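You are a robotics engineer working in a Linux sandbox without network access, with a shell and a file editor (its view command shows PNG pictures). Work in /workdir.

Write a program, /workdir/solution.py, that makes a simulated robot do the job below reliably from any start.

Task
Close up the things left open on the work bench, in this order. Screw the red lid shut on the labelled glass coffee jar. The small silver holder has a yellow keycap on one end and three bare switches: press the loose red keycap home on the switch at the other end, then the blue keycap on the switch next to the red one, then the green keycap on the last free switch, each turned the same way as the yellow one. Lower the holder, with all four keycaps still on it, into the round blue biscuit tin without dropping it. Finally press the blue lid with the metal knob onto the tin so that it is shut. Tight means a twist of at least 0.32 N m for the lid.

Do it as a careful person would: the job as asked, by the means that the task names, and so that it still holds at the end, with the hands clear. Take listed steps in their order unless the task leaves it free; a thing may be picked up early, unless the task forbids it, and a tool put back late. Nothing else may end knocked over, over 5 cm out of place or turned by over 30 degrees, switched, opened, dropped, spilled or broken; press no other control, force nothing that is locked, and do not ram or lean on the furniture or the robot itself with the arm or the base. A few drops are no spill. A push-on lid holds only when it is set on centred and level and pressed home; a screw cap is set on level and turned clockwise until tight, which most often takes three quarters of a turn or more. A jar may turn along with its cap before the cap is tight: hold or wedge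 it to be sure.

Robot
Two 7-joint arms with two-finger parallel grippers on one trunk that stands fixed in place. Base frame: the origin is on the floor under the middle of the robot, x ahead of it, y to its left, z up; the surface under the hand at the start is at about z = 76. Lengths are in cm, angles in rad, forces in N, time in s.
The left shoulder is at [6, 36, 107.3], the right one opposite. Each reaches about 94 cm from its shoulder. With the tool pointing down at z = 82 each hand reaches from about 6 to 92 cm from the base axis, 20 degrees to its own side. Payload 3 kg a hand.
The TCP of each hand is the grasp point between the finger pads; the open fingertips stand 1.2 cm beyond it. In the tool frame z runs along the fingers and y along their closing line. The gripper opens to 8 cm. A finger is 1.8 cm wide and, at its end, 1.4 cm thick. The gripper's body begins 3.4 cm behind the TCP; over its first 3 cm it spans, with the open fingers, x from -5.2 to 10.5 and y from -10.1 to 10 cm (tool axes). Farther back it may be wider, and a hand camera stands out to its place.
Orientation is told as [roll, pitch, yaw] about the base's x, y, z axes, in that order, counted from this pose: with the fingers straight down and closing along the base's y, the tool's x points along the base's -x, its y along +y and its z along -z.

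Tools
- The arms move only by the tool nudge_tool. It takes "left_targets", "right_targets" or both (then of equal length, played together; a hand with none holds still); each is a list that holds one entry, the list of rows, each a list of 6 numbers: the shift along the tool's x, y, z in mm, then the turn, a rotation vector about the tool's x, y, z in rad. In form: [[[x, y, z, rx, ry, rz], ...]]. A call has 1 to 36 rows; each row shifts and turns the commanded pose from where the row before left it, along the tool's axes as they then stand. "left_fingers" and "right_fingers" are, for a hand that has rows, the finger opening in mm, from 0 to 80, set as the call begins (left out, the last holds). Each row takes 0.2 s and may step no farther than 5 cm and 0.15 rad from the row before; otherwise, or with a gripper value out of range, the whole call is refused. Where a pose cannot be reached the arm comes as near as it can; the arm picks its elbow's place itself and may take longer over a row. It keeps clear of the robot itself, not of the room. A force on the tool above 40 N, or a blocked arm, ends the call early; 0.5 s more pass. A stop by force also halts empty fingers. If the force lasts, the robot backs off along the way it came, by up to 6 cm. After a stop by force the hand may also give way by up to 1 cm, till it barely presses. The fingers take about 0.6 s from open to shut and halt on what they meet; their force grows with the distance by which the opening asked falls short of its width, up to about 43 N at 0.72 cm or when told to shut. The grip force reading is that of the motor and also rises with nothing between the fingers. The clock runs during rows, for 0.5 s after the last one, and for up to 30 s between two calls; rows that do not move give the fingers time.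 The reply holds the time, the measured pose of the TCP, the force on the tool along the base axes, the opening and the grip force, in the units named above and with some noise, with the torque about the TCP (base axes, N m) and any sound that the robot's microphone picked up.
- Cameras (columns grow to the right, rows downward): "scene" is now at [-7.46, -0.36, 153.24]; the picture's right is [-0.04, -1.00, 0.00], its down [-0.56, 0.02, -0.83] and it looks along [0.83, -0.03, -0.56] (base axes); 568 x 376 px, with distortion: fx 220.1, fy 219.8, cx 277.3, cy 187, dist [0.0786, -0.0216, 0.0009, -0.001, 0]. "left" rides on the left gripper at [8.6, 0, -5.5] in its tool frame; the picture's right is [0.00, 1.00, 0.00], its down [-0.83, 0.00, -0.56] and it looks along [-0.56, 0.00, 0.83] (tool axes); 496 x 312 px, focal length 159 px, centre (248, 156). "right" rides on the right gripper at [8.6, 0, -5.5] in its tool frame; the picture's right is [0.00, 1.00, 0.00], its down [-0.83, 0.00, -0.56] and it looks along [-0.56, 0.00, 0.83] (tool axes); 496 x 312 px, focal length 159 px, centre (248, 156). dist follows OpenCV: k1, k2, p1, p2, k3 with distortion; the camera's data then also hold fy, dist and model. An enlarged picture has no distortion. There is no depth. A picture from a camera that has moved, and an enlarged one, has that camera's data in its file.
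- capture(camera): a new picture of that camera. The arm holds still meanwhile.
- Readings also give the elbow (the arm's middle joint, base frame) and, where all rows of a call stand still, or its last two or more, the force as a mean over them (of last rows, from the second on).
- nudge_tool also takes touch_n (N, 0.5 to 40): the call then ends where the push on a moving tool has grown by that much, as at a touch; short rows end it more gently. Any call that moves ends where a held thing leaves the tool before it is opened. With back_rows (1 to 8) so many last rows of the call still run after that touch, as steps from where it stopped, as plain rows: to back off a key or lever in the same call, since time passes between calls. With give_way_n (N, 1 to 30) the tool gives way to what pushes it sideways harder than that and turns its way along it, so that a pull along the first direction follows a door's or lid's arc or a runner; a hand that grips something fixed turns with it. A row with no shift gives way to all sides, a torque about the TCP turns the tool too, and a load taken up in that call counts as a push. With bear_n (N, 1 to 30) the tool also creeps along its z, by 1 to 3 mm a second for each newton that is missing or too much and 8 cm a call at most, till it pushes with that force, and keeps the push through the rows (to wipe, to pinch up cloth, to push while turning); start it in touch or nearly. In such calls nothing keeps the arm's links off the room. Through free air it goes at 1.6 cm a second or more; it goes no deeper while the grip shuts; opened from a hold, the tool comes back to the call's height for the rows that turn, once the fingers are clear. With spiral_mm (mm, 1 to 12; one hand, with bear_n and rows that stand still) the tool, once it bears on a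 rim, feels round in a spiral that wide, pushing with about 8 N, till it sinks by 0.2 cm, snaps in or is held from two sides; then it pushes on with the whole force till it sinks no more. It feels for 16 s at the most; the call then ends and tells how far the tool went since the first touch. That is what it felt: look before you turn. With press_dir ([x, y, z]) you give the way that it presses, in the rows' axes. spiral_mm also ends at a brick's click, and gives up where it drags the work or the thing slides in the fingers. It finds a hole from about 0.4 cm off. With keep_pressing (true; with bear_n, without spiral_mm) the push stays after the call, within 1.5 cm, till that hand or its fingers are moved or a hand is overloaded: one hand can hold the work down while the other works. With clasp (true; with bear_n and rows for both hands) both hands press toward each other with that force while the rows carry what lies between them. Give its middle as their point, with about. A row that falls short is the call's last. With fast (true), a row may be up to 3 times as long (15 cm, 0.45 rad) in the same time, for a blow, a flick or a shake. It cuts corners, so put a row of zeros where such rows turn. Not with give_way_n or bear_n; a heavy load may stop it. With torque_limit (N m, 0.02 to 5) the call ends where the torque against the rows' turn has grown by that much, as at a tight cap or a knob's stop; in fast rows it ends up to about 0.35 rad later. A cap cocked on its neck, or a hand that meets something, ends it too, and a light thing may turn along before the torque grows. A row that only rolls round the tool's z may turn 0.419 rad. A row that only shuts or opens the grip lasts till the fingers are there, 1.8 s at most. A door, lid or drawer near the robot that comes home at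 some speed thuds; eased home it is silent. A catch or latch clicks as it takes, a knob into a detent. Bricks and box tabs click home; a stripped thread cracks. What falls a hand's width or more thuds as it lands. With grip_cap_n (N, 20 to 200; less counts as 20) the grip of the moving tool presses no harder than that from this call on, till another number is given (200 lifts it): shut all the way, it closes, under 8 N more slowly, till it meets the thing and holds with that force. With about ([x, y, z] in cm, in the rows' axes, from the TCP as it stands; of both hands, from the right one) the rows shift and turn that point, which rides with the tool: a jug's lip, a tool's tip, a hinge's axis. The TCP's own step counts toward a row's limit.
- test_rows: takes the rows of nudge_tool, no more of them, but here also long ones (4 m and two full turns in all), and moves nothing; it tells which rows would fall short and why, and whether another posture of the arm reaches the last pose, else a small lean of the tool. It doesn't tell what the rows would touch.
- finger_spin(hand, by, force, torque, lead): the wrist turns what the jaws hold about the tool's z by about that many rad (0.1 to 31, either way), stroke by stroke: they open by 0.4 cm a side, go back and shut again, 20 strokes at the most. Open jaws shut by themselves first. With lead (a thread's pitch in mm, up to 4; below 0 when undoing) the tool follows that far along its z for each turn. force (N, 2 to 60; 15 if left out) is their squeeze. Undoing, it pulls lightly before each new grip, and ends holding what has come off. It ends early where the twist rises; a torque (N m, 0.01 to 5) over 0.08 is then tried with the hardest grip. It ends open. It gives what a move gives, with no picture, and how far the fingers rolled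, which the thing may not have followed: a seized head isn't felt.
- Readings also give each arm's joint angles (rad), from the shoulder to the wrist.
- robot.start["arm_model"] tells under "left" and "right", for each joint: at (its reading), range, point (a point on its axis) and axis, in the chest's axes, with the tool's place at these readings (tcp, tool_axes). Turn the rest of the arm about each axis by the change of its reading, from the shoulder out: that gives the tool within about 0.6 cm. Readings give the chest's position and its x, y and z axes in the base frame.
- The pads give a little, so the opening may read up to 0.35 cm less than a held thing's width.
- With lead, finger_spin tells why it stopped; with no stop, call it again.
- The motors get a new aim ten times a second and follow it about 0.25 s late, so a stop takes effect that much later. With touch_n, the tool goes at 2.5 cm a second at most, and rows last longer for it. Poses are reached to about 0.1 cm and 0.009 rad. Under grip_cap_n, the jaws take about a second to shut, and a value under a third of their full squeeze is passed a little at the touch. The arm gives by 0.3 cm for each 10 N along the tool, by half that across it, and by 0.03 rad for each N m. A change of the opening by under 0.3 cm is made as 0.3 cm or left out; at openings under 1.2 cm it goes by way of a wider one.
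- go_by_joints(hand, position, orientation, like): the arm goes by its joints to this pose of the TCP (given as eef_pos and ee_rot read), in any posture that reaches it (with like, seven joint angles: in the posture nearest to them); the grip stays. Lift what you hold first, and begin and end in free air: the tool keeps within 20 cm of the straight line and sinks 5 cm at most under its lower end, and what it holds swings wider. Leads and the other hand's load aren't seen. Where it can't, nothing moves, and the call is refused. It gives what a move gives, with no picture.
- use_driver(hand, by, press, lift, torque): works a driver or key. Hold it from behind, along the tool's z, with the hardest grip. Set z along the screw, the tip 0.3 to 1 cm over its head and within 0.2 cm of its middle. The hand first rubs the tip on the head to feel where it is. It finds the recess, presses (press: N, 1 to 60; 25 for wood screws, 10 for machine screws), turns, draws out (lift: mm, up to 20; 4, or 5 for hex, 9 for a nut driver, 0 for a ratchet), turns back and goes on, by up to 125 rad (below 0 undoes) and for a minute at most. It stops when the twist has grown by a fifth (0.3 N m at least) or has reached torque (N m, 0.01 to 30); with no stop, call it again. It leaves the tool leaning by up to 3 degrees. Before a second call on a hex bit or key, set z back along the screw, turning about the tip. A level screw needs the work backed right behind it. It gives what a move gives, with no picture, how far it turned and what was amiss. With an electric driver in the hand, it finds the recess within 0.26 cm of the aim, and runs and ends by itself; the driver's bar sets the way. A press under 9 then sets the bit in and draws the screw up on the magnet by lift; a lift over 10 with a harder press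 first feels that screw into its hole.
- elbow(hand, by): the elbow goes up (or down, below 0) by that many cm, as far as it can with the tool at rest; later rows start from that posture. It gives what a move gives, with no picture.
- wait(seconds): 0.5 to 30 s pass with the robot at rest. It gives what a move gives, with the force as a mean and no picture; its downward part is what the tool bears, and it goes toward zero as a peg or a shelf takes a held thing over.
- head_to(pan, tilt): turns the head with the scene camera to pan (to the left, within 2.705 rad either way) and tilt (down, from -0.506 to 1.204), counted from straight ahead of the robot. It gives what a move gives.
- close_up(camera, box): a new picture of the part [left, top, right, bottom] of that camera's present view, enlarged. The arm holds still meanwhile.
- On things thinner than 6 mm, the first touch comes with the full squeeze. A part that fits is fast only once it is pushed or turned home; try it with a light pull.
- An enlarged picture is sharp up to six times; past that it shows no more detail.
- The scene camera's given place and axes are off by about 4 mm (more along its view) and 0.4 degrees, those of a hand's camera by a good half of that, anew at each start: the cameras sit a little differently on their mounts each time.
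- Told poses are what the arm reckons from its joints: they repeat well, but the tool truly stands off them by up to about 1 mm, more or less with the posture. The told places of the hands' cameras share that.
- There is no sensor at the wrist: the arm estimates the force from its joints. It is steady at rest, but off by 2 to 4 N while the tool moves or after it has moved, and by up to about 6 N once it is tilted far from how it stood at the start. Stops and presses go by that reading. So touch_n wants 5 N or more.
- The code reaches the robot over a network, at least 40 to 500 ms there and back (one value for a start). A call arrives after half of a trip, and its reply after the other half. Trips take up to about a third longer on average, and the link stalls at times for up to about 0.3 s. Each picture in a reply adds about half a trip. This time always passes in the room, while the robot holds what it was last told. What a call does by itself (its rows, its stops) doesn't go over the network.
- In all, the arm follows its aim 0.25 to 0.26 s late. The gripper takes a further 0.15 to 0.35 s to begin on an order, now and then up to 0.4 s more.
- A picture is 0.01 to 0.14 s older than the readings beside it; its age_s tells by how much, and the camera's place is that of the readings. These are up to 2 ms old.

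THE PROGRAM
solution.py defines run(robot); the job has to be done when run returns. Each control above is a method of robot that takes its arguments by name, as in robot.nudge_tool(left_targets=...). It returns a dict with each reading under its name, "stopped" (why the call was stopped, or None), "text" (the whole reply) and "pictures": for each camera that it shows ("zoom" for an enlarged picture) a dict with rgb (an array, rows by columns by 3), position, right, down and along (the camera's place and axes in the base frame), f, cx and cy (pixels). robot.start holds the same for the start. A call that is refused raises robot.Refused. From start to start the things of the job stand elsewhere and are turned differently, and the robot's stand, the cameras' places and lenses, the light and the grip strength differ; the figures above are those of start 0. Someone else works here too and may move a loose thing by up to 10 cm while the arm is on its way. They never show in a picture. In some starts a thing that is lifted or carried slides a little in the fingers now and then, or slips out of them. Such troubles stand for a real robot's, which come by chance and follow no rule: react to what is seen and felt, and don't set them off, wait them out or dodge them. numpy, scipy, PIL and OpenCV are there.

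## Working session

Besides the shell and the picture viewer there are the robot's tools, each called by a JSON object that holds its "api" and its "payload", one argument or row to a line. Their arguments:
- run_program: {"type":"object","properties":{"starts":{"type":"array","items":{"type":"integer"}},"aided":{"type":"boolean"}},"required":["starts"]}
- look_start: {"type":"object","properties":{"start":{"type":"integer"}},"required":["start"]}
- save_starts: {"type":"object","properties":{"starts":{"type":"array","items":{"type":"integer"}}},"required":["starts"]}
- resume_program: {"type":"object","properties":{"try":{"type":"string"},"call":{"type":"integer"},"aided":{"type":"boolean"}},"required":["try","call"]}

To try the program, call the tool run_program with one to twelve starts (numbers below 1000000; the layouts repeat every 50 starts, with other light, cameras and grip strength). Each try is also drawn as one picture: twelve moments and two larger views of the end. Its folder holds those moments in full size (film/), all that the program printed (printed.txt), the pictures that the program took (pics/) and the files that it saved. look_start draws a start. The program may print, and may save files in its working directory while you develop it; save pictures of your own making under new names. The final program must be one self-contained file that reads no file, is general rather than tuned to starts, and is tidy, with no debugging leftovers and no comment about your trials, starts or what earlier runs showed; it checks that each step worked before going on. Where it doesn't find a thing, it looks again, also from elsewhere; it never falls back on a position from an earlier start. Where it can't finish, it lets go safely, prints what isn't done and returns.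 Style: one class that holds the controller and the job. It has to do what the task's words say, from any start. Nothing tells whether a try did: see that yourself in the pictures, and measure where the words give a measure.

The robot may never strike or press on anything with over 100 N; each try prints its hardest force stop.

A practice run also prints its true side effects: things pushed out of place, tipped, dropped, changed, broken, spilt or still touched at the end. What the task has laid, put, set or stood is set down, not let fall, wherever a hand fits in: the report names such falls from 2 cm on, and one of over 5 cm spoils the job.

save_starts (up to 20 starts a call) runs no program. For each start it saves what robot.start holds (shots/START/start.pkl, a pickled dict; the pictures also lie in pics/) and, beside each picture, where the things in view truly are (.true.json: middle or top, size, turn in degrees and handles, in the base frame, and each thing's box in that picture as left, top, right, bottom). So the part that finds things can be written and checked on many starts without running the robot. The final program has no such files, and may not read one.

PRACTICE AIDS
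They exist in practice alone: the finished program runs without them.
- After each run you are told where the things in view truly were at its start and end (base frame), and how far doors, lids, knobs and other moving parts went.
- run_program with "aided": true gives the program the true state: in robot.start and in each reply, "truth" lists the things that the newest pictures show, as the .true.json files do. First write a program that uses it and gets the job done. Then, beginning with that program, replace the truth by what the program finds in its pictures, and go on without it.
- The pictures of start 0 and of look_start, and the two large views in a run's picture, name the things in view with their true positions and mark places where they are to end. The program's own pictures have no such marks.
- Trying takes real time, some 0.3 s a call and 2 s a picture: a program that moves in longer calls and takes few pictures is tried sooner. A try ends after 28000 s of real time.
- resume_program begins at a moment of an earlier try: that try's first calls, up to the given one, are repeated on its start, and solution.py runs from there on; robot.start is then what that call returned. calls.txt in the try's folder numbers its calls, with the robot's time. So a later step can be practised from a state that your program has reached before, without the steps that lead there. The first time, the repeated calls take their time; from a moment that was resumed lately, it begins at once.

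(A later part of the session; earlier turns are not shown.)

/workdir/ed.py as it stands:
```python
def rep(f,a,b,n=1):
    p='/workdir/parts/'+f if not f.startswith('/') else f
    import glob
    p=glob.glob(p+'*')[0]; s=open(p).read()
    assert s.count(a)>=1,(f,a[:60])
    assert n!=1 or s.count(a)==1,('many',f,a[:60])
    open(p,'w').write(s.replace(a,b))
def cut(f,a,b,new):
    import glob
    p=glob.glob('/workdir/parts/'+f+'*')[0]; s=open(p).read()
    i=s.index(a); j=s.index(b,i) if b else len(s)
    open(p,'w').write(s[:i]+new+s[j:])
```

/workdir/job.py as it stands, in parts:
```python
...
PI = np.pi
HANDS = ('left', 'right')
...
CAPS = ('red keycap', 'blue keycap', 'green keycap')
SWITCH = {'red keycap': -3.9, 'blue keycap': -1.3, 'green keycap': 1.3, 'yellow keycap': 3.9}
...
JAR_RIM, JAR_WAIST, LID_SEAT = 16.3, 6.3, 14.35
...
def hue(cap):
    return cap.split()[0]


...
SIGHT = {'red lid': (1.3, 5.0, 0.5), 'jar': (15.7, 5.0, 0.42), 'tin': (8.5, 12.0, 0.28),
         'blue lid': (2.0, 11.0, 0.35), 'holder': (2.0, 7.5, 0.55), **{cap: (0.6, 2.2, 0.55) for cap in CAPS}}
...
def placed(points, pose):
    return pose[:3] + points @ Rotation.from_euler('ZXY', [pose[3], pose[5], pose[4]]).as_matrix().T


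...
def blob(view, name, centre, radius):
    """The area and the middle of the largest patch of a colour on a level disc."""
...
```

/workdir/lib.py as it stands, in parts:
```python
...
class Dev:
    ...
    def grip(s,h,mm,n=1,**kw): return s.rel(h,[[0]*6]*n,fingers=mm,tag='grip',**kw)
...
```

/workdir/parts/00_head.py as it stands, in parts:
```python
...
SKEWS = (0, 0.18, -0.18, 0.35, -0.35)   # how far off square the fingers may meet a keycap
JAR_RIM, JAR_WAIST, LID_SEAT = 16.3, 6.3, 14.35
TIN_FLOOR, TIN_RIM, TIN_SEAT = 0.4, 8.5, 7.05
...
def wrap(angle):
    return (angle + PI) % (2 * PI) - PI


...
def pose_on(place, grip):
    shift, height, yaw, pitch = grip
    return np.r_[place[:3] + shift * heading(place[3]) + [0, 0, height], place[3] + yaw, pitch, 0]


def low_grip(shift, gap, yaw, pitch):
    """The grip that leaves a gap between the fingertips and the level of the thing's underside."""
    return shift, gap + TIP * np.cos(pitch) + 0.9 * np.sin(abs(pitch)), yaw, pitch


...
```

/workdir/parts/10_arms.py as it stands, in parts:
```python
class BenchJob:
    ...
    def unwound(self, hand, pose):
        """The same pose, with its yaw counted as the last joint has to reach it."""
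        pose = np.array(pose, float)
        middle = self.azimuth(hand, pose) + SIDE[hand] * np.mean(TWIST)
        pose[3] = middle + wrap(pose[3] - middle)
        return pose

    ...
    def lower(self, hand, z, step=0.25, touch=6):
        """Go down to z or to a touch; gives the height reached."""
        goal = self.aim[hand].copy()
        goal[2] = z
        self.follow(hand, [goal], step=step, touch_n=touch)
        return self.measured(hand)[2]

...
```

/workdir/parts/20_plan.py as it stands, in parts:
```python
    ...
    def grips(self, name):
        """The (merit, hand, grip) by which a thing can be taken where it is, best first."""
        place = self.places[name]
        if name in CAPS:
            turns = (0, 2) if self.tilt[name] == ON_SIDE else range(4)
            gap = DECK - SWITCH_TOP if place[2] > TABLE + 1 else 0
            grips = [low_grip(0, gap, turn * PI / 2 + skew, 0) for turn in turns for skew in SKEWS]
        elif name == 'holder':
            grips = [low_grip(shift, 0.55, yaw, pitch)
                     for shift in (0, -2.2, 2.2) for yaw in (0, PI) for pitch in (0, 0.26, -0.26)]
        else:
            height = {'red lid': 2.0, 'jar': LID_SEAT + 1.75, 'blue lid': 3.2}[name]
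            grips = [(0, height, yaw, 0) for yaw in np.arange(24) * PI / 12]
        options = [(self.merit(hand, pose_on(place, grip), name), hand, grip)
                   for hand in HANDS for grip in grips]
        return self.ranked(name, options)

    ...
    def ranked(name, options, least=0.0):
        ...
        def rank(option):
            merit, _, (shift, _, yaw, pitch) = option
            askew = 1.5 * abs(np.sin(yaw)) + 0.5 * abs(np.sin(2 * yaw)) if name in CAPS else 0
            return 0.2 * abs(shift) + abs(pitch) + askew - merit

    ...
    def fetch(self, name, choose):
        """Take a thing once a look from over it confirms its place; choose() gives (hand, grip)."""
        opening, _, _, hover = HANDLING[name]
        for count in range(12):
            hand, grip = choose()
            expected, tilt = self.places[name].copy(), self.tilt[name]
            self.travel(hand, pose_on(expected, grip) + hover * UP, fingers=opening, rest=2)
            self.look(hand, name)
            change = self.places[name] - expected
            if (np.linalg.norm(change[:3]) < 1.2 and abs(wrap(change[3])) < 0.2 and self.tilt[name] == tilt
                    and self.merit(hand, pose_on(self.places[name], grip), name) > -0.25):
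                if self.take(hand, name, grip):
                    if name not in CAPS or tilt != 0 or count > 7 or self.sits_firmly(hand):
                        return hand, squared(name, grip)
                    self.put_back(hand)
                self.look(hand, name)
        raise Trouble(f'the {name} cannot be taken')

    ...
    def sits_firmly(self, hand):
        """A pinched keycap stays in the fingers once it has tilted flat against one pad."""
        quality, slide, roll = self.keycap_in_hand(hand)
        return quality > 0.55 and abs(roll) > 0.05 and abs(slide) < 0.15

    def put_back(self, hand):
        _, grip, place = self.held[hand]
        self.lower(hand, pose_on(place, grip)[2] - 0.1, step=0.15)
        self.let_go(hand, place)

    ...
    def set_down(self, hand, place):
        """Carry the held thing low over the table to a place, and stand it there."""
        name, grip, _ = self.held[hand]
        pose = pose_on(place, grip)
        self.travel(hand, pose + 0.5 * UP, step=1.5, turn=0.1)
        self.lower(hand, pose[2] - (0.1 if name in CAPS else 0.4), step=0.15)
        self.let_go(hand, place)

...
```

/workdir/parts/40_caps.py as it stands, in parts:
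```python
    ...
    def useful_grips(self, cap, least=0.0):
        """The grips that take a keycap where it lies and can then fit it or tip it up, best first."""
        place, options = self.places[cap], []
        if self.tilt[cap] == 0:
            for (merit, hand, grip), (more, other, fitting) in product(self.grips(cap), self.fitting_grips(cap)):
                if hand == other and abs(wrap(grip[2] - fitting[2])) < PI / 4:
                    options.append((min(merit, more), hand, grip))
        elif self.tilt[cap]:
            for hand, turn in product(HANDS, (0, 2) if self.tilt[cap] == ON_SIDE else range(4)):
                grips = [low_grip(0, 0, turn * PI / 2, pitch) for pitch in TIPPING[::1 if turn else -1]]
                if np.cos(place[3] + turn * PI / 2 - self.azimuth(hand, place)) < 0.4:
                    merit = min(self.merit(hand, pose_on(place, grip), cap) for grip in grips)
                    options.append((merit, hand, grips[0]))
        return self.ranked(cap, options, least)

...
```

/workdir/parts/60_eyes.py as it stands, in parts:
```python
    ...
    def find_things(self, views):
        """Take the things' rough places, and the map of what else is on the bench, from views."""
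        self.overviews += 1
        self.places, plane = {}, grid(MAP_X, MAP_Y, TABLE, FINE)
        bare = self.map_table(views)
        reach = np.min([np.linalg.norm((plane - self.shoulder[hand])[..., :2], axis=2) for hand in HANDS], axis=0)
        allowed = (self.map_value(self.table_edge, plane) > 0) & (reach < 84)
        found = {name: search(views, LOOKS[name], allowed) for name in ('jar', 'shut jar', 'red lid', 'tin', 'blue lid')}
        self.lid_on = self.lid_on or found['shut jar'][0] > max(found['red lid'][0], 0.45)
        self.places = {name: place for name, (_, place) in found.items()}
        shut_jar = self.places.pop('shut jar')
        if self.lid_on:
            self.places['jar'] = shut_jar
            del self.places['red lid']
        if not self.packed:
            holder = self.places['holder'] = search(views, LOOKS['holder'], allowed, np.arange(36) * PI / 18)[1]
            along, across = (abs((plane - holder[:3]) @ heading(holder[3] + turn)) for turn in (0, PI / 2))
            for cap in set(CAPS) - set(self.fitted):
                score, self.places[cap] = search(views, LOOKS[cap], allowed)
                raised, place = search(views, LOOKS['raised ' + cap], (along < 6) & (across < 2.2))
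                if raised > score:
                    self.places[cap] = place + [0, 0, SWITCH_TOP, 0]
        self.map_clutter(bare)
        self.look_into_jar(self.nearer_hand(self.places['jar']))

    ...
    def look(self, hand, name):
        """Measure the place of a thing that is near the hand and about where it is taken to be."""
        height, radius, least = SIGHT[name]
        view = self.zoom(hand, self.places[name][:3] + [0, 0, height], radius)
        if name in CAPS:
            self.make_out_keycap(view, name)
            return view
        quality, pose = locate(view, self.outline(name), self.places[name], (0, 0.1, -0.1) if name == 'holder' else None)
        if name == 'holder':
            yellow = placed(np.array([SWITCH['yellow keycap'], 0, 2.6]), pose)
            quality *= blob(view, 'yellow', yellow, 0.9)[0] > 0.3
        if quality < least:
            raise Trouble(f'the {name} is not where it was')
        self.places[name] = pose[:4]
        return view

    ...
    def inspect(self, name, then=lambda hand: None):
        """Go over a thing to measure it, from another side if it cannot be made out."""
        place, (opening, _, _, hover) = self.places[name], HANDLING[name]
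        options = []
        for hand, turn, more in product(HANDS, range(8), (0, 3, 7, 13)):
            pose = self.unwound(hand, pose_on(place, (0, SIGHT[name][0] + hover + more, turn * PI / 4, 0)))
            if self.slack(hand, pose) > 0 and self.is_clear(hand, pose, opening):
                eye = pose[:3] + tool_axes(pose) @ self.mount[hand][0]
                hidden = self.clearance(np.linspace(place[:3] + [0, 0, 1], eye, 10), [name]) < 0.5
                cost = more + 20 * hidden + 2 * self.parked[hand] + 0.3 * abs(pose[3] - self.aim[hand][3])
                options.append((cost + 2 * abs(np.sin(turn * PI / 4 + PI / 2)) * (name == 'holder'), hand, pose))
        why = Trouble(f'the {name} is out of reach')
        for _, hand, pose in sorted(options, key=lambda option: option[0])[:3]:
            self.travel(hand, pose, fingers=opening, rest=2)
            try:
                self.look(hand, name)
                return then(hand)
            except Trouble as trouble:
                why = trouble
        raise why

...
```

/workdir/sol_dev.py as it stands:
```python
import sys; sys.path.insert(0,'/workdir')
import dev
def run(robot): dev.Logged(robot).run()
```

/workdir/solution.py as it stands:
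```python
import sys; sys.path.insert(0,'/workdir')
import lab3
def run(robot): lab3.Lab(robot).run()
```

View /tmp/m.png

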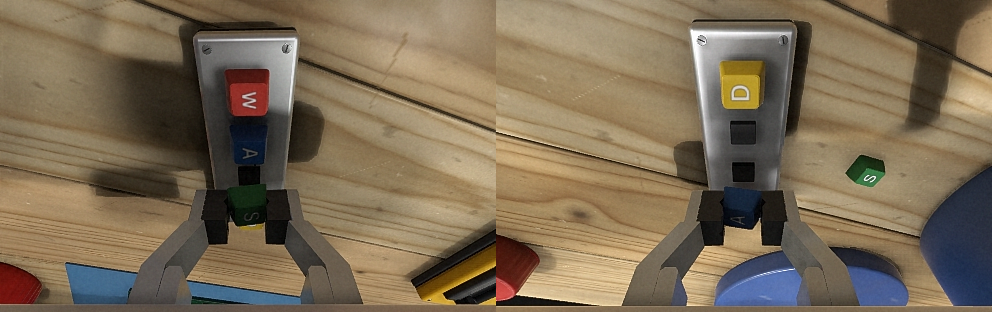

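```bash
cd /workdir && cat > /tmp/e.py <<'EOF'
import sys; sys.path.insert(0,'/workdir')
from ed import *
rep('60',"""            yellow = placed(np.array([SWITCH['yellow keycap'], 0, 2.6]), pose)
            quality *= blob(view, 'yellow', yellow, 0.9)[0] > 0.3
""","""            quality *= any(blob(view, hue(cap), placed(np.array([SWITCH[cap], 0, 2.6]), pose), 0.9)[0] > 0.3
                           for cap in ('yellow keycap', *self.fitted))
""")
rep('20',"""            grips = [low_grip(0, gap, turn * PI / 2 + skew, 0) for turn in turns for skew in SKEWS]
""","""            grips = [low_grip(0, gap, turn * PI / 2 + skew, pitch)
                     for turn in turns for skew in SKEWS for pitch in LEANS]
""")
rep('00',"JAR_RIM, JAR_WAIST","LEANS = (0, -0.4, 0.6)              # the hand's pitches at a keycap; leaning, it reaches farther\nJAR_RIM, JAR_WAIST")
rep('20',"            return 0.2 * abs(shift) + abs(pitch) + askew - merit","            return 0.2 * abs(shift) + abs(pitch) * (8 if name in CAPS else 1) + askew - merit")
rep('40',"if hand == other and abs(wrap(grip[2] - fitting[2])) < PI / 4:","if hand == other and abs(wrap(grip[2] - fitting[2])) < PI / 4 and not grip[3]:")
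rep('20',"if name not in CAPS or tilt != 0 or count > 7 or self.sits_firmly(hand):","if name not in CAPS or tilt != 0 or grip[3] or count > 4 or self.sits_firmly(hand):")
rep('60',"""        for hand, turn, more in product(HANDS, range(8), (0, 3, 7, 13)):
            pose = self.unwound(hand, pose_on(place, (0, SIGHT[name][0] + hover + more, turn * PI / 4, 0)))
""","""        for hand, turn, more, pitch in product(HANDS, range(8), (0, 3, 7, 13), LEANS):
            pose = self.unwound(hand, pose_on(place, (0, SIGHT[name][0] + hover + more, turn * PI / 4, pitch)))
""")
rep('60',"cost = more + 20 * hidden + 2 * self.parked[hand] + 0.3 * abs(pose[3] - self.aim[hand][3])",
"cost = more + 20 * (hidden + abs(pitch)) + 2 * self.parked[hand] + 0.3 * abs(pose[3] - self.aim[hand][3])")
rep('20',"""        self.lower(hand, pose_on(place, grip)[2] - 0.1, step=0.15)
""","""        self.lower(hand, pose_on(place, grip)[2] + 0.05, step=0.15)
""")
rep('20',"self.lower(hand, pose[2] - (0.1 if name in CAPS else 0.4), step=0.15)","self.lower(hand, pose[2] + (0.05 if name in CAPS else -0.4), step=0.15)")
rep('60',"& (reach < 84)","& (reach < 90)")
EOF
python3 /tmp/e.py && sh build.sh && cp sol_dev.py solution.py && python3 -c "import dev"; cat build.sh
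```

```text
cd /workdir; cat parts/[0-9]*.py > job.py
```

{"api": "run_program", "payload": {
  "starts": [5,17,18,21,23,25,1,2,4,6,7,8],
  "aided": true
}}

```text
start 5: the program ran to its end; ended at 829 s after 426 calls; force stops 0; side effects: none; picture: runs/036_start5/film.png
truly, at the start (base frame, cm): coffee jar middle [55.4, 28.8, 84.1], turned 157.0 degrees; keycap holder middle [63.9, 9.9, 77.0], turned 173.0 degrees; biscuit tin middle [65.0, -17.0, 80.2], turned -90.0 degrees; lid middle [44.0, 24.0, 77.3], turned -90.0 degrees; blue keycap middle [56.0, 20.0, 76.5], turned 0.0 degrees; red keycap middle [64.0, 20.0, 76.5], turned 0.0 degrees; yellow keycap middle [60.0, 10.4, 78.5], turned 173.0 degrees; test button middle [70.0, 36.2, 78.1], slid to -0.0 (shut 0.0, open 0.2); cell tester middle [70.0, 34.0, 77.8], turned -90.0 degrees; lid middle [45.5, -6.0, 77.7], turned -90.0 degrees; green keycap middle [64.0, 0.0, 76.5], turned 0.0 degrees; controller dock middle [84.0, -26.0, 78.1], turned -90.0 degrees; spare direction pad middle [53.1, -47.1, 80.3], slid to -0.0 (shut 0.0, open 0.2); charger switch middle [72.0, 46.6, 78.9], turned to 10.0 degrees (shut 10.0, open -10.0); spare back bumper middle [55.5, -48.0, 79.8], slid to -0.0 (shut 0.0, open 0.1); notebook middle [93.8, -19.1, 127.6], turned -93.0 degrees
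truly, at the end (base frame, cm): coffee jar middle [55.5, 28.9, 84.1], turned 123.0 degrees; keycap holder middle [65.2, -13.0, 77.4], turned -15.0 degrees; biscuit tin middle [64.9, -17.3, 80.2], turned -90.0 degrees; lid middle [55.5, 28.9, 91.3], turned 52.0 degrees; spare blue thumb stick middle [52.2, -48.9, 81.1], turned to 0.0 degrees (shut 0.0, open 22.0); spare orange thumb stick middle [52.2, -54.6, 81.1], turned to 0.0 degrees (shut 0.0, open 22.0); cross screwdriver middle [40.0, -55.0, 77.5], turned -90.0 degrees; game controller middle [50.9, -52.0, 78.2], turned -90.0 degrees; lid middle [64.9, -17.3, 84.8], turned -90.0 degrees; charger switch middle [72.0, 46.6, 78.9], turned to 10.0 degrees (shut 10.0, open -10.0)
truly, parts that move: test button slides from 0 (shut) to 2 (open) mm: -0 at the start, -0 to -0 on the way, -0 at the end; spare direction pad slides from 0 (shut) to 2 (open) mm: -0 at the start, -0 to -0 on the way, -0 at the end; charger switch turns from 10 (shut) to -10 (open) degrees: 10 at the start, 10 to 10 on the way, 10 at the end; spare back bumper slides from 0 (shut) to 1 (open) mm: -0 at the start, -0 to -0 on the way, -0 at the end; spare blue thumb stick turns from 0 (shut) to 22 (open) degrees: 0 at the start, 0 to 0 on the way, 0 at the end; spare orange thumb stick turns from 0 (shut) to 22 (open) degrees: 0 at the start, 0 to 0 on the way, 0 at the end; spare brake trigger slides from 0 (shut) to 4 (open) mm: -0 at the start, -0 to -0 on the way, -0 at the end; spare next bumper slides from 0 (shut) to 1 (open) mm: -0 at the start, -0 to -0 on the way, -0 at the end
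trouble: the blue keycap lies awkwardly
trouble: the blue keycap lies awkwardly

start 17: the program ran to its end; ended at 729 s after 375 calls; force stops 0; side effects: none; picture: runs/036_start17/film.png
truly, at the start (base frame, cm): coffee jar middle [68.7, 37.6, 84.1], turned 10.0 degrees; keycap holder middle [76.1, 1.4, 77.0], turned -113.0 degrees; biscuit tin middle [75.0, -27.0, 80.2], turned -90.0 degrees; lid middle [54.0, 14.0, 77.3], turned -90.0 degrees; lid middle [55.5, -16.0, 77.7], turned -90.0 degrees; blue keycap middle [66.0, 10.0, 76.5], turned 0.0 degrees; red keycap middle [74.0, 10.0, 76.5], turned 0.0 degrees; cell tester middle [80.0, 24.0, 77.8], turned -90.0 degrees; spare direction pad middle [63.1, -57.1, 80.3], slid to -0.0 (shut 0.0, open 0.2); green keycap middle [74.0, -10.0, 76.5], turned 0.0 degrees; spare blue thumb stick middle [62.2, -59.0, 81.1], turned to 0.0 degrees (shut 0.0, open 22.0); charger switch middle [82.0, 36.6, 78.9], turned to 10.0 degrees (shut 10.0, open -10.0); yellow keycap middle [74.6, -2.2, 78.5], turned -113.0 degrees
truly, at the end (base frame, cm): coffee jar middle [68.7, 37.7, 84.1], turned -27.0 degrees; keycap holder middle [78.1, -24.6, 77.4], turned -60.0 degrees; biscuit tin middle [75.0, -27.1, 80.2], turned -90.0 degrees; lid middle [68.7, 37.7, 91.3], turned 62.0 degrees; cross screwdriver middle [50.0, -65.0, 77.5], turned -90.0 degrees; game controller middle [60.9, -62.0, 78.2], turned -90.0 degrees
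truly, parts that move: spare direction pad slides from 0 (shut) to 2 (open) mm: -0 at the start, -0 to -0 on the way, -0 at the end; spare blue thumb stick turns from 0 (shut) to 22 (open) degrees: 0 at the start, 0 to 0 on the way, 0 at the end; charger switch turns from 10 (shut) to -10 (open) degrees: 10 at the start, 10 to 10 on the way, 10 at the end; spare orange thumb stick turns from 0 (shut) to 22 (open) degrees: 0 at the start, 0 to 0 on the way, 0 at the end; test button slides from 0 (shut) to 2 (open) mm: -0 at the start, -0 to -0 on the way, -0 at the end; tester bay spring slides from 0 (shut) to 3 (open) mm: -0 at the start, -0 to -0 on the way, -0 at the end; charger bay two spring slides from 0 (shut) to 3 (open) mm: -0 at the start, -0 to -0 on the way, -0 at the end; charger bay one spring slides from 0 (shut) to 3 (open) mm: -0 at the start, -0 to -0 on the way, -0 at the end

start 18: the program ran to its end; ended at 247 s after 96 calls; force stops 0; side effects: none; picture: runs/036_start18/film.png
truly, at the start (base frame, cm): coffee jar middle [40.3, 29.4, 84.1], turned 66.0 degrees; keycap holder middle [68.8, -2.7, 77.0], turned -86.0 degrees; biscuit tin middle [65.0, -22.0, 80.2], turned -90.0 degrees; blue keycap middle [56.0, 15.0, 76.5], turned 0.0 degrees; red keycap middle [64.0, 15.0, 76.5], turned 0.0 degrees; test button middle [70.0, 31.2, 78.1], slid to -0.0 (shut 0.0, open 0.2); cell tester middle [70.0, 29.0, 77.8], turned -90.0 degrees; yellow keycap middle [69.0, -6.6, 78.5], turned -86.0 degrees; lid middle [44.0, 19.0, 77.3], turned -90.0 degrees; green keycap middle [64.0, -5.0, 76.5], turned 0.0 degrees; controller dock middle [84.0, -31.0, 78.1], turned -90.0 degrees; notebook middle [93.8, -24.1, 127.6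], turned -93.0 degrees; charger switch middle [72.0, 41.6, 78.9], turned to 10.0 degrees (shut 10.0, open -10.0); lid middle [45.5, -11.0, 77.7], turned -90.0 degrees; ramekin middle [89.0, -15.5, 78.3], turned -90.0 degrees; spray bottle trigger middle [102.5, -13.9, 98.5], turned to -0.0 degrees (shut 0.0, open 20.0)
truly, at the end (base frame, cm): coffee jar middle [40.4, 29.5, 84.1], turned 39.0 degrees; keycap holder middle [68.8, -2.7, 77.0], turned -86.0 degrees; biscuit tin middle [65.0, -22.0, 80.2], turned -90.0 degrees; lid middle [40.4, 29.5, 91.4], turned 109.0 degrees; blue keycap middle [56.0, 15.0, 76.5], turned 0.0 degrees; red keycap middle [64.0, 15.0, 76.5], turned 0.0 degrees; test button middle [70.0, 31.2, 78.1], slid to -0.0 (shut 0.0, open 0.2); cell tester middle [70.0, 29.0, 77.8], turned -90.0 degrees; charger switch middle [72.0, 41.6, 78.9], turned to 10.0 degrees (shut 10.0, open -10.0)
truly, parts that move: test button slides from 0 (shut) to 2 (open) mm: -0 at the start, -0 to -0 on the way, -0 at the end; charger switch turns from 10 (shut) to -10 (open) degrees: 10 at the start, 10 to 10 on the way, 10 at the end; spray bottle trigger turns from 0 (shut) to 20 (open) degrees: -0 at the start, -0 to -0 on the way, -0 at the end; spare blue thumb stick turns from 0 (shut) to 22 (open) degrees: 0 at the start, 0 to 0 on the way, 0 at the end; spare direction pad slides from 0 (shut) to 2 (open) mm: -0 at the start, -0 to -0 on the way, -0 at the end; spare controller home button slides from 0 (shut) to 2 (open) mm: -0 at the start, -0 to -0 on the way, -0 at the end; spare back bumper slides from 0 (shut) to 1 (open) mm: -0 at the start, -0 to -0 on the way, -0 at the end; spare brake trigger slides from 0 (shut) to 4 (open) mm: -0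 at the start, -0 to -0 on the way, -0 at the end
trouble: the right hand did not get where it was sent
trouble: the right hand did not get where it was sent
trouble: the right hand did not get where it was sent
trouble: the right hand did not get where it was sent
trouble: the right hand did not get where it was sent
trouble: the right hand did not get where it was sent
not done: screwing the jar shut
not done: fitting the red keycap
not done: fitting the blue keycap
not done: fitting the green keycap
not done: lowering the holder into the tin
not done: shutting the tin
not done: standing the jar back

start 21: the program ran to its end; ended at 567 s after 303 calls; force stops 0; side effects: none; picture: runs/036_start21/film.png
truly, at the start (base frame, cm): coffee jar middle [48.7, 29.1, 84.1], turned -47.0 degrees; keycap holder middle [79.4, -1.2, 77.0], turned 57.0 degrees; biscuit tin middle [75.0, -27.0, 80.2], turned -90.0 degrees; lid middle [54.0, 14.0, 77.3], turned -90.0 degrees; blue keycap middle [66.0, 10.0, 76.5], turned 0.0 degrees; lid middle [55.5, -16.0, 77.7], turned -90.0 degrees; red keycap middle [74.0, 10.0, 76.5], turned 0.0 degrees; cell tester middle [80.0, 24.0, 77.8], turned -90.0 degrees; charger switch middle [82.0, 36.6, 78.9], turned to 10.0 degrees (shut 10.0, open -10.0)
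truly, at the end (base frame, cm): coffee jar middle [48.8, 29.2, 84.1], turned -83.0 degrees; keycap holder middle [78.1, -24.4, 77.4], turned 120.0 degrees; biscuit tin middle [74.7, -27.2, 80.2], turned -90.0 degrees; lid middle [48.8, 29.2, 91.3], turned 7.0 degrees; cross screwdriver middle [50.0, -65.0, 77.5], turned -90.0 degrees; game controller middle [60.9, -62.0, 78.2], turned -90.0 degrees
truly, parts that move: charger switch turns from 10 (shut) to -10 (open) degrees: 10 at the start, 10 to 10 on the way, 10 at the end; test button slides from 0 (shut) to 2 (open) mm: -0 at the start, -0 to -0 on the way, -0 at the end; spare direction pad slides from 0 (shut) to 2 (open) mm: -0 at the start, -0 to -0 on the way, -0 at the end; tester bay spring slides from 0 (shut) to 3 (open) mm: -0 at the start, -0 to -0 on the way, -0 at the end; spray bottle trigger turns from 0 (shut) to 20 (open) degrees: -0 at the start, -0 to -0 on the way, -0 at the end; left dock contact slides from 0 (shut) to 2 (open) mm: -0 at the start, -0 to -0 on the way, -0 at the end; right dock contact slides from 0 (shut) to 2 (open) mm: -0 at the start, -0 to -0 on the way, -0 at the end; spare back bumper slides from 0 (shut) to 1 (open) mm: -0 at the start, -0 to -0 on the way, -0 at the end

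start 23: the program ran to its end; ended at 811 s after 472 calls; force stops 2, the hardest at 40 N; side effects: none; picture: runs/036_start23/film.png
truly, at the start (base frame, cm): coffee jar middle [66.5, 46.8, 84.1], turned 144.0 degrees; keycap holder middle [74.5, 10.5, 77.0], turned 157.0 degrees; biscuit tin middle [70.0, -17.0, 80.2], turned -90.0 degrees; lid middle [50.5, -6.0, 77.7], turned -90.0 degrees; lid middle [49.0, 24.0, 77.3], turned -90.0 degrees; green keycap middle [69.0, 0.0, 76.5], turned 0.0 degrees; blue keycap middle [61.0, 20.0, 76.5], turned 0.0 degrees; cell tester middle [75.0, 34.0, 77.8], turned -90.0 degrees; red keycap middle [69.0, 20.0, 76.5], turned 0.0 degrees; microfibre cloth middle [95.9, 37.4, 127.0], its own corners [[82.4, 54.3, 122.8], [82.9, 22.1, 122.3], [111.2, 21.2, 127.4], [111.4, 53.5, 127.3]], 94% lying open; charger switch middle [77.0, 46.6, 78.9], turned to 10.0 degrees (shut 10.0, open -10.0); yellow keycap middle [70.9, 12.0, 78.5], turned 157.0 degrees
truly, at the end (base frame, cm): coffee jar middle [66.4, 46.9, 84.1], turned 106.0 degrees; keycap holder middle [72.2, -13.6, 77.4], turned -45.0 degrees; biscuit tin middle [69.7, -17.4, 80.2], turned -90.0 degrees; lid middle [66.4, 46.9, 91.3], turned 70.0 degrees; cross screwdriver middle [45.0, -55.0, 77.5], turned -90.0 degrees; game controller middle [55.9, -52.0, 78.2], turned -90.0 degrees
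truly, parts that move: charger switch turns from 10 (shut) to -10 (open) degrees: 10 at the start, 10 to 10 on the way, 10 at the end; spare blue thumb stick turns from 0 (shut) to 22 (open) degrees: 0 at the start, 0 to 0 on the way, 0 at the end; spare direction pad slides from 0 (shut) to 2 (open) mm: -0 at the start, -0 to -0 on the way, -0 at the end; spare orange thumb stick turns from 0 (shut) to 22 (open) degrees: 0 at the start, 0 to 0 on the way, 0 at the end; spare back bumper slides from 0 (shut) to 1 (open) mm: -0 at the start, -0 to -0 on the way, -0 at the end; kitchen scale tare button slides from 0 (shut) to 2 (open) mm: -0 at the start, -0 to -0 on the way, -0 at the end; test button slides from 0 (shut) to 2 (open) mm: -0 at the start, -0 to -0 on the way, -0 at the end; spare next bumper slides from 0 (shut) to 1 (open) mm: -0 at the start, -0 to -0 on the way, -0 at the end

start 25: the program ran to its end; ended at 603 s after 350 calls; force stops 0; side effects: none; picture: runs/036_start25/film.png
truly, at the start (base frame, cm): coffee jar middle [49.5, 40.3, 84.1], turned 127.0 degrees; keycap holder middle [76.9, 6.9, 77.0], turned -28.0 degrees; biscuit tin middle [75.0, -17.0, 80.2], turned -90.0 degrees; lid middle [54.0, 24.0, 77.3], turned -90.0 degrees; lid middle [55.5, -6.0, 77.7], turned -90.0 degrees; blue keycap middle [66.0, 20.0, 76.5], turned 0.0 degrees
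truly, at the end (base frame, cm): coffee jar middle [49.5, 40.3, 84.1], turned 94.0 degrees; keycap holder middle [73.6, -20.8, 77.4], turned -29.0 degrees; biscuit tin middle [75.4, -16.6, 80.2], turned -90.0 degrees; lid middle [49.5, 40.3, 91.3], turned 67.0 degrees; cross screwdriver middle [50.0, -55.0, 77.5], turned -90.0 degrees; game controller middle [60.9, -52.0, 78.2], turned -90.0 degrees
truly, parts that move: spare direction pad slides from 0 (shut) to 2 (open) mm: -0 at the start, -0 to -0 on the way, -0 at the end; spare orange thumb stick turns from 0 (shut) to 22 (open) degrees: 0 at the start, 0 to 0 on the way, 0 at the end; charger switch turns from 10 (shut) to -10 (open) degrees: 10 at the start, 10 to 10 on the way, 10 at the end; test button slides from 0 (shut) to 2 (open) mm: -0 at the start, -0 to -0 on the way, -0 at the end; spare blue thumb stick turns from 0 (shut) to 22 (open) degrees: 0 at the start, 0 to 0 on the way, 0 at the end; kitchen scale tare button slides from 0 (shut) to 2 (open) mm: -0 at the start, -0 to -0 on the way, -0 at the end; tester bay spring slides from 0 (shut) to 3 (open) mm: -0 at the start, -0 to -0 on the way, -0 at the end; left dock contact slides from 0 (shut) to 2 (open) mm: -0 at the start, -0 to -0 on the way, -0 at the end

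start 1: the program ran to its end; ended at 591 s after 303 calls; force stops 0; side effects: none; picture: runs/036_start1/film.png
truly, at the start (base frame, cm): coffee jar middle [54.3, 52.3, 84.1], turned -140.0 degrees; keycap holder middle [68.3, 6.3, 77.0], turned -161.0 degrees; biscuit tin middle [70.0, -17.0, 80.2], turned -90.0 degrees; lid middle [49.0, 24.0, 77.3], turned -90.0 degrees; blue keycap middle [61.0, 20.0, 76.5], turned 0.0 degrees; lid middle [50.5, -6.0, 77.7], turned -90.0 degrees; red keycap middle [69.0, 20.0, 76.5], turned 0.0 degrees; cell tester middle [75.0, 34.0, 77.8], turned -90.0 degrees; yellow keycap middle [64.6, 5.0, 78.5], turned -161.0 degrees; green keycap middle [69.0, 0.0, 76.5], turned 0.0 degrees; charger switch middle [77.0, 46.6, 78.9], turned to 10.0 degrees (shut 10.0, open -10.0); spare direction pad middle [58.1, -47.1, 80.3], slid to -0.0 (shut 0.0, open 0.2); spare blue thumb stick middle [57.2, -49.0, 81.1], turned to 0.0 degrees (shut 0.0, open 22.0)
truly, at the end (base frame, cm): coffee jar middle [54.2, 50.7, 84.1], turned -172.0 degrees; keycap holder middle [72.5, -13.7, 77.4], turned -47.0 degrees; biscuit tin middle [69.7, -17.4, 80.2], turned -92.0 degrees; lid middle [54.2, 50.7, 91.3], turned 81.0 degrees; cross screwdriver middle [45.0, -55.0, 77.5], turned -90.0 degrees; spare direction pad middle [58.1, -47.1, 80.3], slid to -0.0 (shut 0.0, open 0.2); spare orange thumb stick middle [57.2, -54.7, 81.1], turned to 0.0 degrees (shut 0.0, open 22.0); game controller middle [55.9, -52.0, 78.2], turned -90.0 degrees
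truly, parts that move: charger switch turns from 10 (shut) to -10 (open) degrees: 10 at the start, 10 to 10 on the way, 10 at the end; spare direction pad slides from 0 (shut) to 2 (open) mm: -0 at the start, -0 to -0 on the way, -0 at the end; spare blue thumb stick turns from 0 (shut) to 22 (open) degrees: 0 at the start, 0 to 0 on the way, 0 at the end; spare orange thumb stick turns from 0 (shut) to 22 (open) degrees: 0 at the start, 0 to 0 on the way, 0 at the end; kitchen scale tare button slides from 0 (shut) to 2 (open) mm: -0 at the start, -0 to -0 on the way, -0 at the end; test button slides from 0 (shut) to 2 (open) mm: -0 at the start, -0 to -0 on the way, -0 at the end; spare back bumper slides from 0 (shut) to 1 (open) mm: -0 at the start, -0 to -0 on the way, -0 at the end; spare next bumper slides from 0 (shut) to 1 (open) mm: -0 at the start, -0 to -0 on the way, -0 at the end

start 2: the program ran to its end; ended at 653 s after 327 calls; force stops 0; side effects: none; picture: runs/036_start2/film.png
truly, at the start (base frame, cm): coffee jar middle [55.0, 48.7, 84.1], turned 70.0 degrees; keycap holder middle [67.5, 8.6, 77.0], turned -169.0 degrees; biscuit tin middle [70.0, -17.0, 80.2], turned -90.0 degrees; lid middle [49.0, 24.0, 77.3], turned -90.0 degrees; blue keycap middle [61.0, 20.0, 76.5], turned 0.0 degrees; red keycap middle [69.0, 20.0, 76.5], turned 0.0 degrees; test button middle [75.0, 36.2, 78.1], slid to -0.0 (shut 0.0, open 0.2); lid middle [50.5, -6.0, 77.7], turned -90.0 degrees; cell tester middle [75.0, 34.0, 77.8], turned -90.0 degrees; yellow keycap middle [63.7, 7.9, 78.5], turned -169.0 degrees; notebook middle [98.8, -19.1, 127.6], turned -93.0 degrees; charger switch middle [77.0, 46.6, 78.9], turned to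 10.0 degrees (shut 10.0, open -10.0); spare direction pad middle [58.1, -47.1, 80.3], slid to -0.0 (shut 0.0, open 0.2); green keycap middle [69.0, 0.0, 76.5], turned 0.0 degrees; spare blue thumb stick middle [57.2, -48.9, 81.1], turned to 0.0 degrees (shut 0.0, open 22.0)
truly, at the end (base frame, cm): coffee jar middle [55.0, 48.7, 84.1], turned 36.0 degrees; keycap holder middle [73.1, -14.5, 77.4], turned -60.0 degrees; biscuit tin middle [69.7, -17.2, 80.2], turned -90.0 degrees; lid middle [55.0, 48.7, 91.3], turned 78.0 degrees; cross screwdriver middle [45.0, -55.0, 77.5], turned -90.0 degrees; game controller middle [55.9, -52.0, 78.2], turned -90.0 degrees
truly, parts that move: test button slides from 0 (shut) to 2 (open) mm: -0 at the start, -0 to -0 on the way, -0 at the end; charger switch turns from 10 (shut) to -10 (open) degrees: 10 at the start, 10 to 10 on the way, 10 at the end; spare direction pad slides from 0 (shut) to 2 (open) mm: -0 at the start, -0 to -0 on the way, -0 at the end; spare blue thumb stick turns from 0 (shut) to 22 (open) degrees: 0 at the start, 0 to 0 on the way, 0 at the end; spare orange thumb stick turns from 0 (shut) to 22 (open) degrees: 0 at the start, 0 to 0 on the way, 0 at the end; kitchen scale tare button slides from 0 (shut) to 2 (open) mm: -0 at the start, -0 to -0 on the way, -0 at the end; spare back bumper slides from 0 (shut) to 1 (open) mm: -0 at the start, -0 to -0 on the way, -0 at the end; spare next bumper slides from 0 (shut) to 1 (open) mm: -0 at the start, -0 to -0 on the way, -0 at the end

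start 4: the program ran to its end; ended at 707 s after 307 calls; force stops 0; side effects: none; picture: runs/036_start4/film.png
truly, at the start (base frame, cm): coffee jar middle [53.6, 48.9, 84.1], turned 24.0 degrees; keycap holder middle [71.9, 6.4, 77.0], turned -166.0 degrees; biscuit tin middle [70.0, -17.0, 80.2], turned -90.0 degrees; blue keycap middle [61.0, 20.0, 76.5], turned 0.0 degrees; lid middle [49.0, 24.0, 77.3], turned -90.0 degrees; test button middle [75.0, 36.2, 78.1], slid to -0.0 (shut 0.0, open 0.2); red keycap middle [69.0, 20.0, 76.5], turned 0.0 degrees; cell tester middle [75.0, 34.0, 77.8], turned -90.0 degrees; charger switch middle [77.0, 46.6, 78.9], turned to 10.0 degrees (shut 10.0, open -10.0); microfibre cloth middle [95.9, 37.4, 127.0], its own corners [[82.4, 54.3, 122.8], [82.9, 22.1, 122.3], [111.2, 21.2, 127.4], [111.4, 53.5, 127.3]], 94% lying open; yellow keycap middle [68.1, 5.4, 78.5], turned -166.0 degrees; lid middle [50.5, -6.0, 77.7], turned -90.0 degrees; green keycap middle [69.0, 0.0, 76.5], turned 0.0 degrees; cell charger middle [82.0, 50.0, 78.1], turned -90.0 degrees; rechargeable cell middle [91.2, 33.9, 76.9], turned 7.0 degrees; rechargeable cell middle [91.6, 31.0, 76.9], turned 7.0 degrees
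truly, at the end (base frame, cm): coffee jar middle [53.5, 49.1, 84.1], turned -16.0 degrees; keycap holder middle [72.7, -13.7, 77.4], turned -45.0 degrees; biscuit tin middle [69.7, -17.4, 80.2], turned -90.0 degrees; lid middle [53.5, 49.1, 91.3], turned 75.0 degrees; cross screwdriver middle [45.0, -55.0, 77.5], turned -90.0 degrees; spare blue thumb stick middle [57.2, -48.9, 81.1], turned to 0.0 degrees (shut 0.0, open 22.0); spare orange thumb stick middle [57.2, -54.6, 81.1], turned to 0.0 degrees (shut 0.0, open 22.0); game controller middle [55.9, -52.0, 78.2], turned -90.0 degrees
truly, parts that move: test button slides from 0 (shut) to 2 (open) mm: -0 at the start, -0 to -0 on the way, -0 at the end; charger switch turns from 10 (shut) to -10 (open) degrees: 10 at the start, 10 to 10 on the way, 10 at the end; spare blue thumb stick turns from 0 (shut) to 22 (open) degrees: 0 at the start, 0 to 0 on the way, 0 at the end; spare direction pad slides from 0 (shut) to 2 (open) mm: -0 at the start, -0 to -0 on the way, -0 at the end; spare orange thumb stick turns from 0 (shut) to 22 (open) degrees: 0 at the start, 0 to 0 on the way, 0 at the end; spare back bumper slides from 0 (shut) to 1 (open) mm: -0 at the start, -0 to -0 on the way, -0 at the end; spare next bumper slides from 0 (shut) to 1 (open) mm: -0 at the start, -0 to -0 on the way, -0 at the end; kitchen scale tare button slides from 0 (shut) to 2 (open) mm: -0 at the start, -0 to -0 on the way, -0 at the end

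start 6: the program ran to its end; ended at 543 s after 275 calls; force stops 0; side effects: none; picture: runs/036_start6/film.png
truly, at the start (base frame, cm): coffee jar middle [48.4, 26.8, 84.1], turned 121.0 degrees; keycap holder middle [72.1, -1.0, 77.0], turned 27.0 degrees; biscuit tin middle [70.0, -27.0, 80.2], turned -90.0 degrees; lid middle [50.5, -16.0, 77.7], turned -90.0 degrees; green keycap middle [69.0, -10.0, 76.5], turned 0.0 degrees; lid middle [49.0, 14.0, 77.3], turned -90.0 degrees; microfibre cloth middle [95.9, 27.4, 127.0], its own corners [[82.4, 44.3, 122.8], [82.9, 12.1, 122.3], [111.2, 11.1, 127.4], [111.4, 43.5, 127.3]], 94% lying open; blue keycap middle [61.0, 10.0, 76.5], turned 0.0 degrees; red keycap middle [69.0, 10.0, 76.5], turned 0.0 degrees; cell tester middle [75.0, 24.0, 77.8], turned -90.0 degrees; yellow keycap middle [75.6, 0.7, 78.5], turned 27.0 degrees; charger switch middle [77.0, 36.6, 78.9], turned to 10.0 degrees (shut 10.0, open -10.0)
truly, at the end (base frame, cm): coffee jar middle [48.8, 26.8, 84.1], turned 92.0 degrees; keycap holder middle [73.7, -25.1, 77.4], turned 105.0 degrees; biscuit tin middle [69.7, -27.1, 80.2], turned -90.0 degrees; lid middle [48.8, 26.8, 91.3], turned 12.0 degrees; cross screwdriver middle [45.0, -65.0, 77.5], turned -90.0 degrees; game controller middle [55.9, -62.0, 78.2], turned -90.0 degrees; lid middle [69.7, -27.1, 84.8], turned -90.0 degrees
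truly, parts that move: charger switch turns from 10 (shut) to -10 (open) degrees: 10 at the start, 10 to 10 on the way, 10 at the end; spare blue thumb stick turns from 0 (shut) to 22 (open) degrees: 0 at the start, 0 to 0 on the way, 0 at the end; spare direction pad slides from 0 (shut) to 2 (open) mm: -0 at the start, -0 to -0 on the way, -0 at the end; spare orange thumb stick turns from 0 (shut) to 22 (open) degrees: 0 at the start, 0 to 0 on the way, 0 at the end; test button slides from 0 (shut) to 2 (open) mm: -0 at the start, -0 to -0 on the way, -0 at the end; spare back bumper slides from 0 (shut) to 1 (open) mm: -0 at the start, -0 to -0 on the way, -0 at the end; tester bay spring slides from 0 (shut) to 3 (open) mm: -0 at the start, -0 to -0 on the way, -0 at the end; spray bottle trigger turns from 0 (shut) to 20 (open) degrees: -0 at the start, -0 to -0 on the way, -0 at the end

start 7: the program ran to its end; ended at 595 s after 312 calls; force stops 0; side effects: none; picture: runs/036_start7/film.png
truly, at the start (base frame, cm): coffee jar middle [47.5, 34.6, 84.1], turned -177.0 degrees; keycap holder middle [64.6, 8.1, 77.0], turned 27.0 degrees; biscuit tin middle [70.0, -22.0, 80.2], turned -90.0 degrees; lid middle [49.0, 19.0, 77.3], turned -90.0 degrees; blue keycap middle [61.0, 15.0, 76.5], turned 0.0 degrees; spare direction pad middle [58.1, -52.1, 80.3], slid to -0.0 (shut 0.0, open 0.2); lid middle [50.5, -11.0, 77.7], turned -90.0 degrees; yellow keycap middle [68.1, 9.9, 78.5], turned 27.0 degrees; spare back bumper middle [60.5, -53.0, 79.8], slid to -0.0 (shut 0.0, open 0.1); spare blue thumb stick middle [57.2, -54.0, 81.1], turned to 0.0 degrees (shut 0.0, open 22.0); red keycap middle [69.0, 15.0, 76.5], turned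 0.0 degrees; green keycap middle [69.0, -5.0, 76.5], turned 0.0 degrees; controller dock middle [89.0, -31.0, 78.1], turned -90.0 degrees; game controller middle [55.9, -57.0, 78.2], turned -90.0 degrees; kitchen scale middle [77.0, -52.0, 76.9], turned -90.0 degrees; spare orange thumb stick middle [57.2, -59.7, 81.1], turned to 0.0 degrees (shut 0.0, open 22.0)
truly, at the end (base frame, cm): coffee jar middle [47.6, 34.5, 84.1], turned 154.0 degrees; keycap holder middle [73.1, -19.4, 77.4], turned 119.0 degrees; biscuit tin middle [69.9, -22.0, 80.2], turned -90.0 degrees; lid middle [47.6, 34.5, 91.3], turned 23.0 degrees; cross screwdriver middle [45.0, -60.0, 77.5], turned -90.0 degrees; game controller middle [55.9, -57.0, 78.2], turned -90.0 degrees
truly, parts that move: spare direction pad slides from 0 (shut) to 2 (open) mm: -0 at the start, -0 to -0 on the way, -0 at the end; spare back bumper slides from 0 (shut) to 1 (open) mm: -0 at the start, -0 to -0 on the way, -0 at the end; spare blue thumb stick turns from 0 (shut) to 22 (open) degrees: 0 at the start, 0 to 0 on the way, 0 at the end; spare orange thumb stick turns from 0 (shut) to 22 (open) degrees: 0 at the start, 0 to 0 on the way, 0 at the end; spare next bumper slides from 0 (shut) to 1 (open) mm: -0 at the start, -0 to -0 on the way, -0 at the end; test button slides from 0 (shut) to 2 (open) mm: -0 at the start, -0 to -0 on the way, -0 at the end; charger switch turns from 10 (shut) to -10 (open) degrees: 10 at the start, 10 to 10 on the way, 10 at the end; kitchen scale tare button slides from 0 (shut) to 2 (open) mm: -0 at the start, -0 to -0 on the way, -0 at the end

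start 8: the program ran to its end; ended at 439 s after 185 calls; force stops 0; side effects: none; picture: runs/036_start8/film.png
truly, at the start (base frame, cm): coffee jar middle [40.8, 29.8, 84.1], turned 144.0 degrees; keycap holder middle [67.0, 7.9, 77.0], turned -157.0 degrees; biscuit tin middle [65.0, -22.0, 80.2], turned -90.0 degrees; microfibre cloth middle [90.9, 32.4, 127.0], its own corners [[77.4, 49.3, 122.8], [77.9, 17.1, 122.3], [106.2, 16.1, 127.4], [106.4, 48.5, 127.3]], 94% lying open; test button middle [70.0, 31.2, 78.1], slid to -0.0 (shut 0.0, open 0.2); cell tester middle [70.0, 29.0, 77.8], turned -90.0 degrees; charger switch middle [72.0, 41.6, 78.9], turned to 10.0 degrees (shut 10.0, open -10.0); notebook middle [93.8, -24.1, 127.6], turned -93.0 degrees; red keycap middle [64.0, 15.0, 76.5], turned 0.0 degrees; blue keycap middle [56.0, 15.0, 76.5], turned 0.0 degrees; yellow keycap middle [63.4, 6.3, 78.5], turned -157.0 degrees; lid middle [44.0, 19.0, 77.3], turned -90.0 degrees; cell charger middle [77.0, 45.0, 78.1], turned -90.0 degrees; rechargeable cell middle [86.2, 28.9, 76.9], turned 7.0 degrees; rechargeable cell middle [85.9, 31.8, 76.9], turned 7.0 degrees; rechargeable cell middle [86.6, 26.0, 76.9], turned 7.0 degrees
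truly, at the end (base frame, cm): coffee jar middle [40.8, 29.8, 84.1], turned 144.0 degrees; keycap holder middle [67.0, 7.9, 77.0], turned -157.0 degrees; biscuit tin middle [65.0, -22.0, 80.2], turned -90.0 degrees; spare orange thumb stick middle [52.2, -59.7, 81.1], turned to 0.0 degrees (shut 0.0, open 22.0); cross screwdriver middle [40.0, -60.0, 77.5], turned -90.0 degrees; game controller middle [50.9, -57.0, 78.2], turned -90.0 degrees; lid middle [43.4, 18.4, 77.3], turned -90.0 degrees; charger switch middle [72.0, 41.6, 78.9], turned to 10.0 degrees (shut 10.0, open -10.0)
truly, parts that move: test button slides from 0 (shut) to 2 (open) mm: -0 at the start, -0 to -0 on the way, -0 at the end; charger switch turns from 10 (shut) to -10 (open) degrees: 10 at the start, 10 to 10 on the way, 10 at the end; spare blue thumb stick turns from 0 (shut) to 22 (open) degrees: 0 at the start, 0 to 0 on the way, 0 at the end; spare direction pad slides from 0 (shut) to 2 (open) mm: -0 at the start, -0 to -0 on the way, -0 at the end; spare orange thumb stick turns from 0 (shut) to 22 (open) degrees: 0 at the start, 0 to 0 on the way, 0 at the end; spare back bumper slides from 0 (shut) to 1 (open) mm: -0 at the start, -0 to -0 on the way, -0 at the end; spare next bumper slides from 0 (shut) to 1 (open) mm: -0 at the start, -0 to -0 on the way, -0 at the end; kitchen scale tare button slides from 0 (shut) to 2 (open) mm: -0 at the start, -0 to -0 on the way, -0 at the end
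trouble: the right hand did not get where it was sent
trouble: the right hand did not get where it was sent
trouble: the right hand did not get where it was sent
trouble: the right hand did not get where it was sent
not done: screwing the jar shut
not done: fitting the red keycap
not done: fitting the blue keycap
not done: fitting the green keycap
not done: lowering the holder into the tin
not done: shutting the tin
not done: standing the jar back
```

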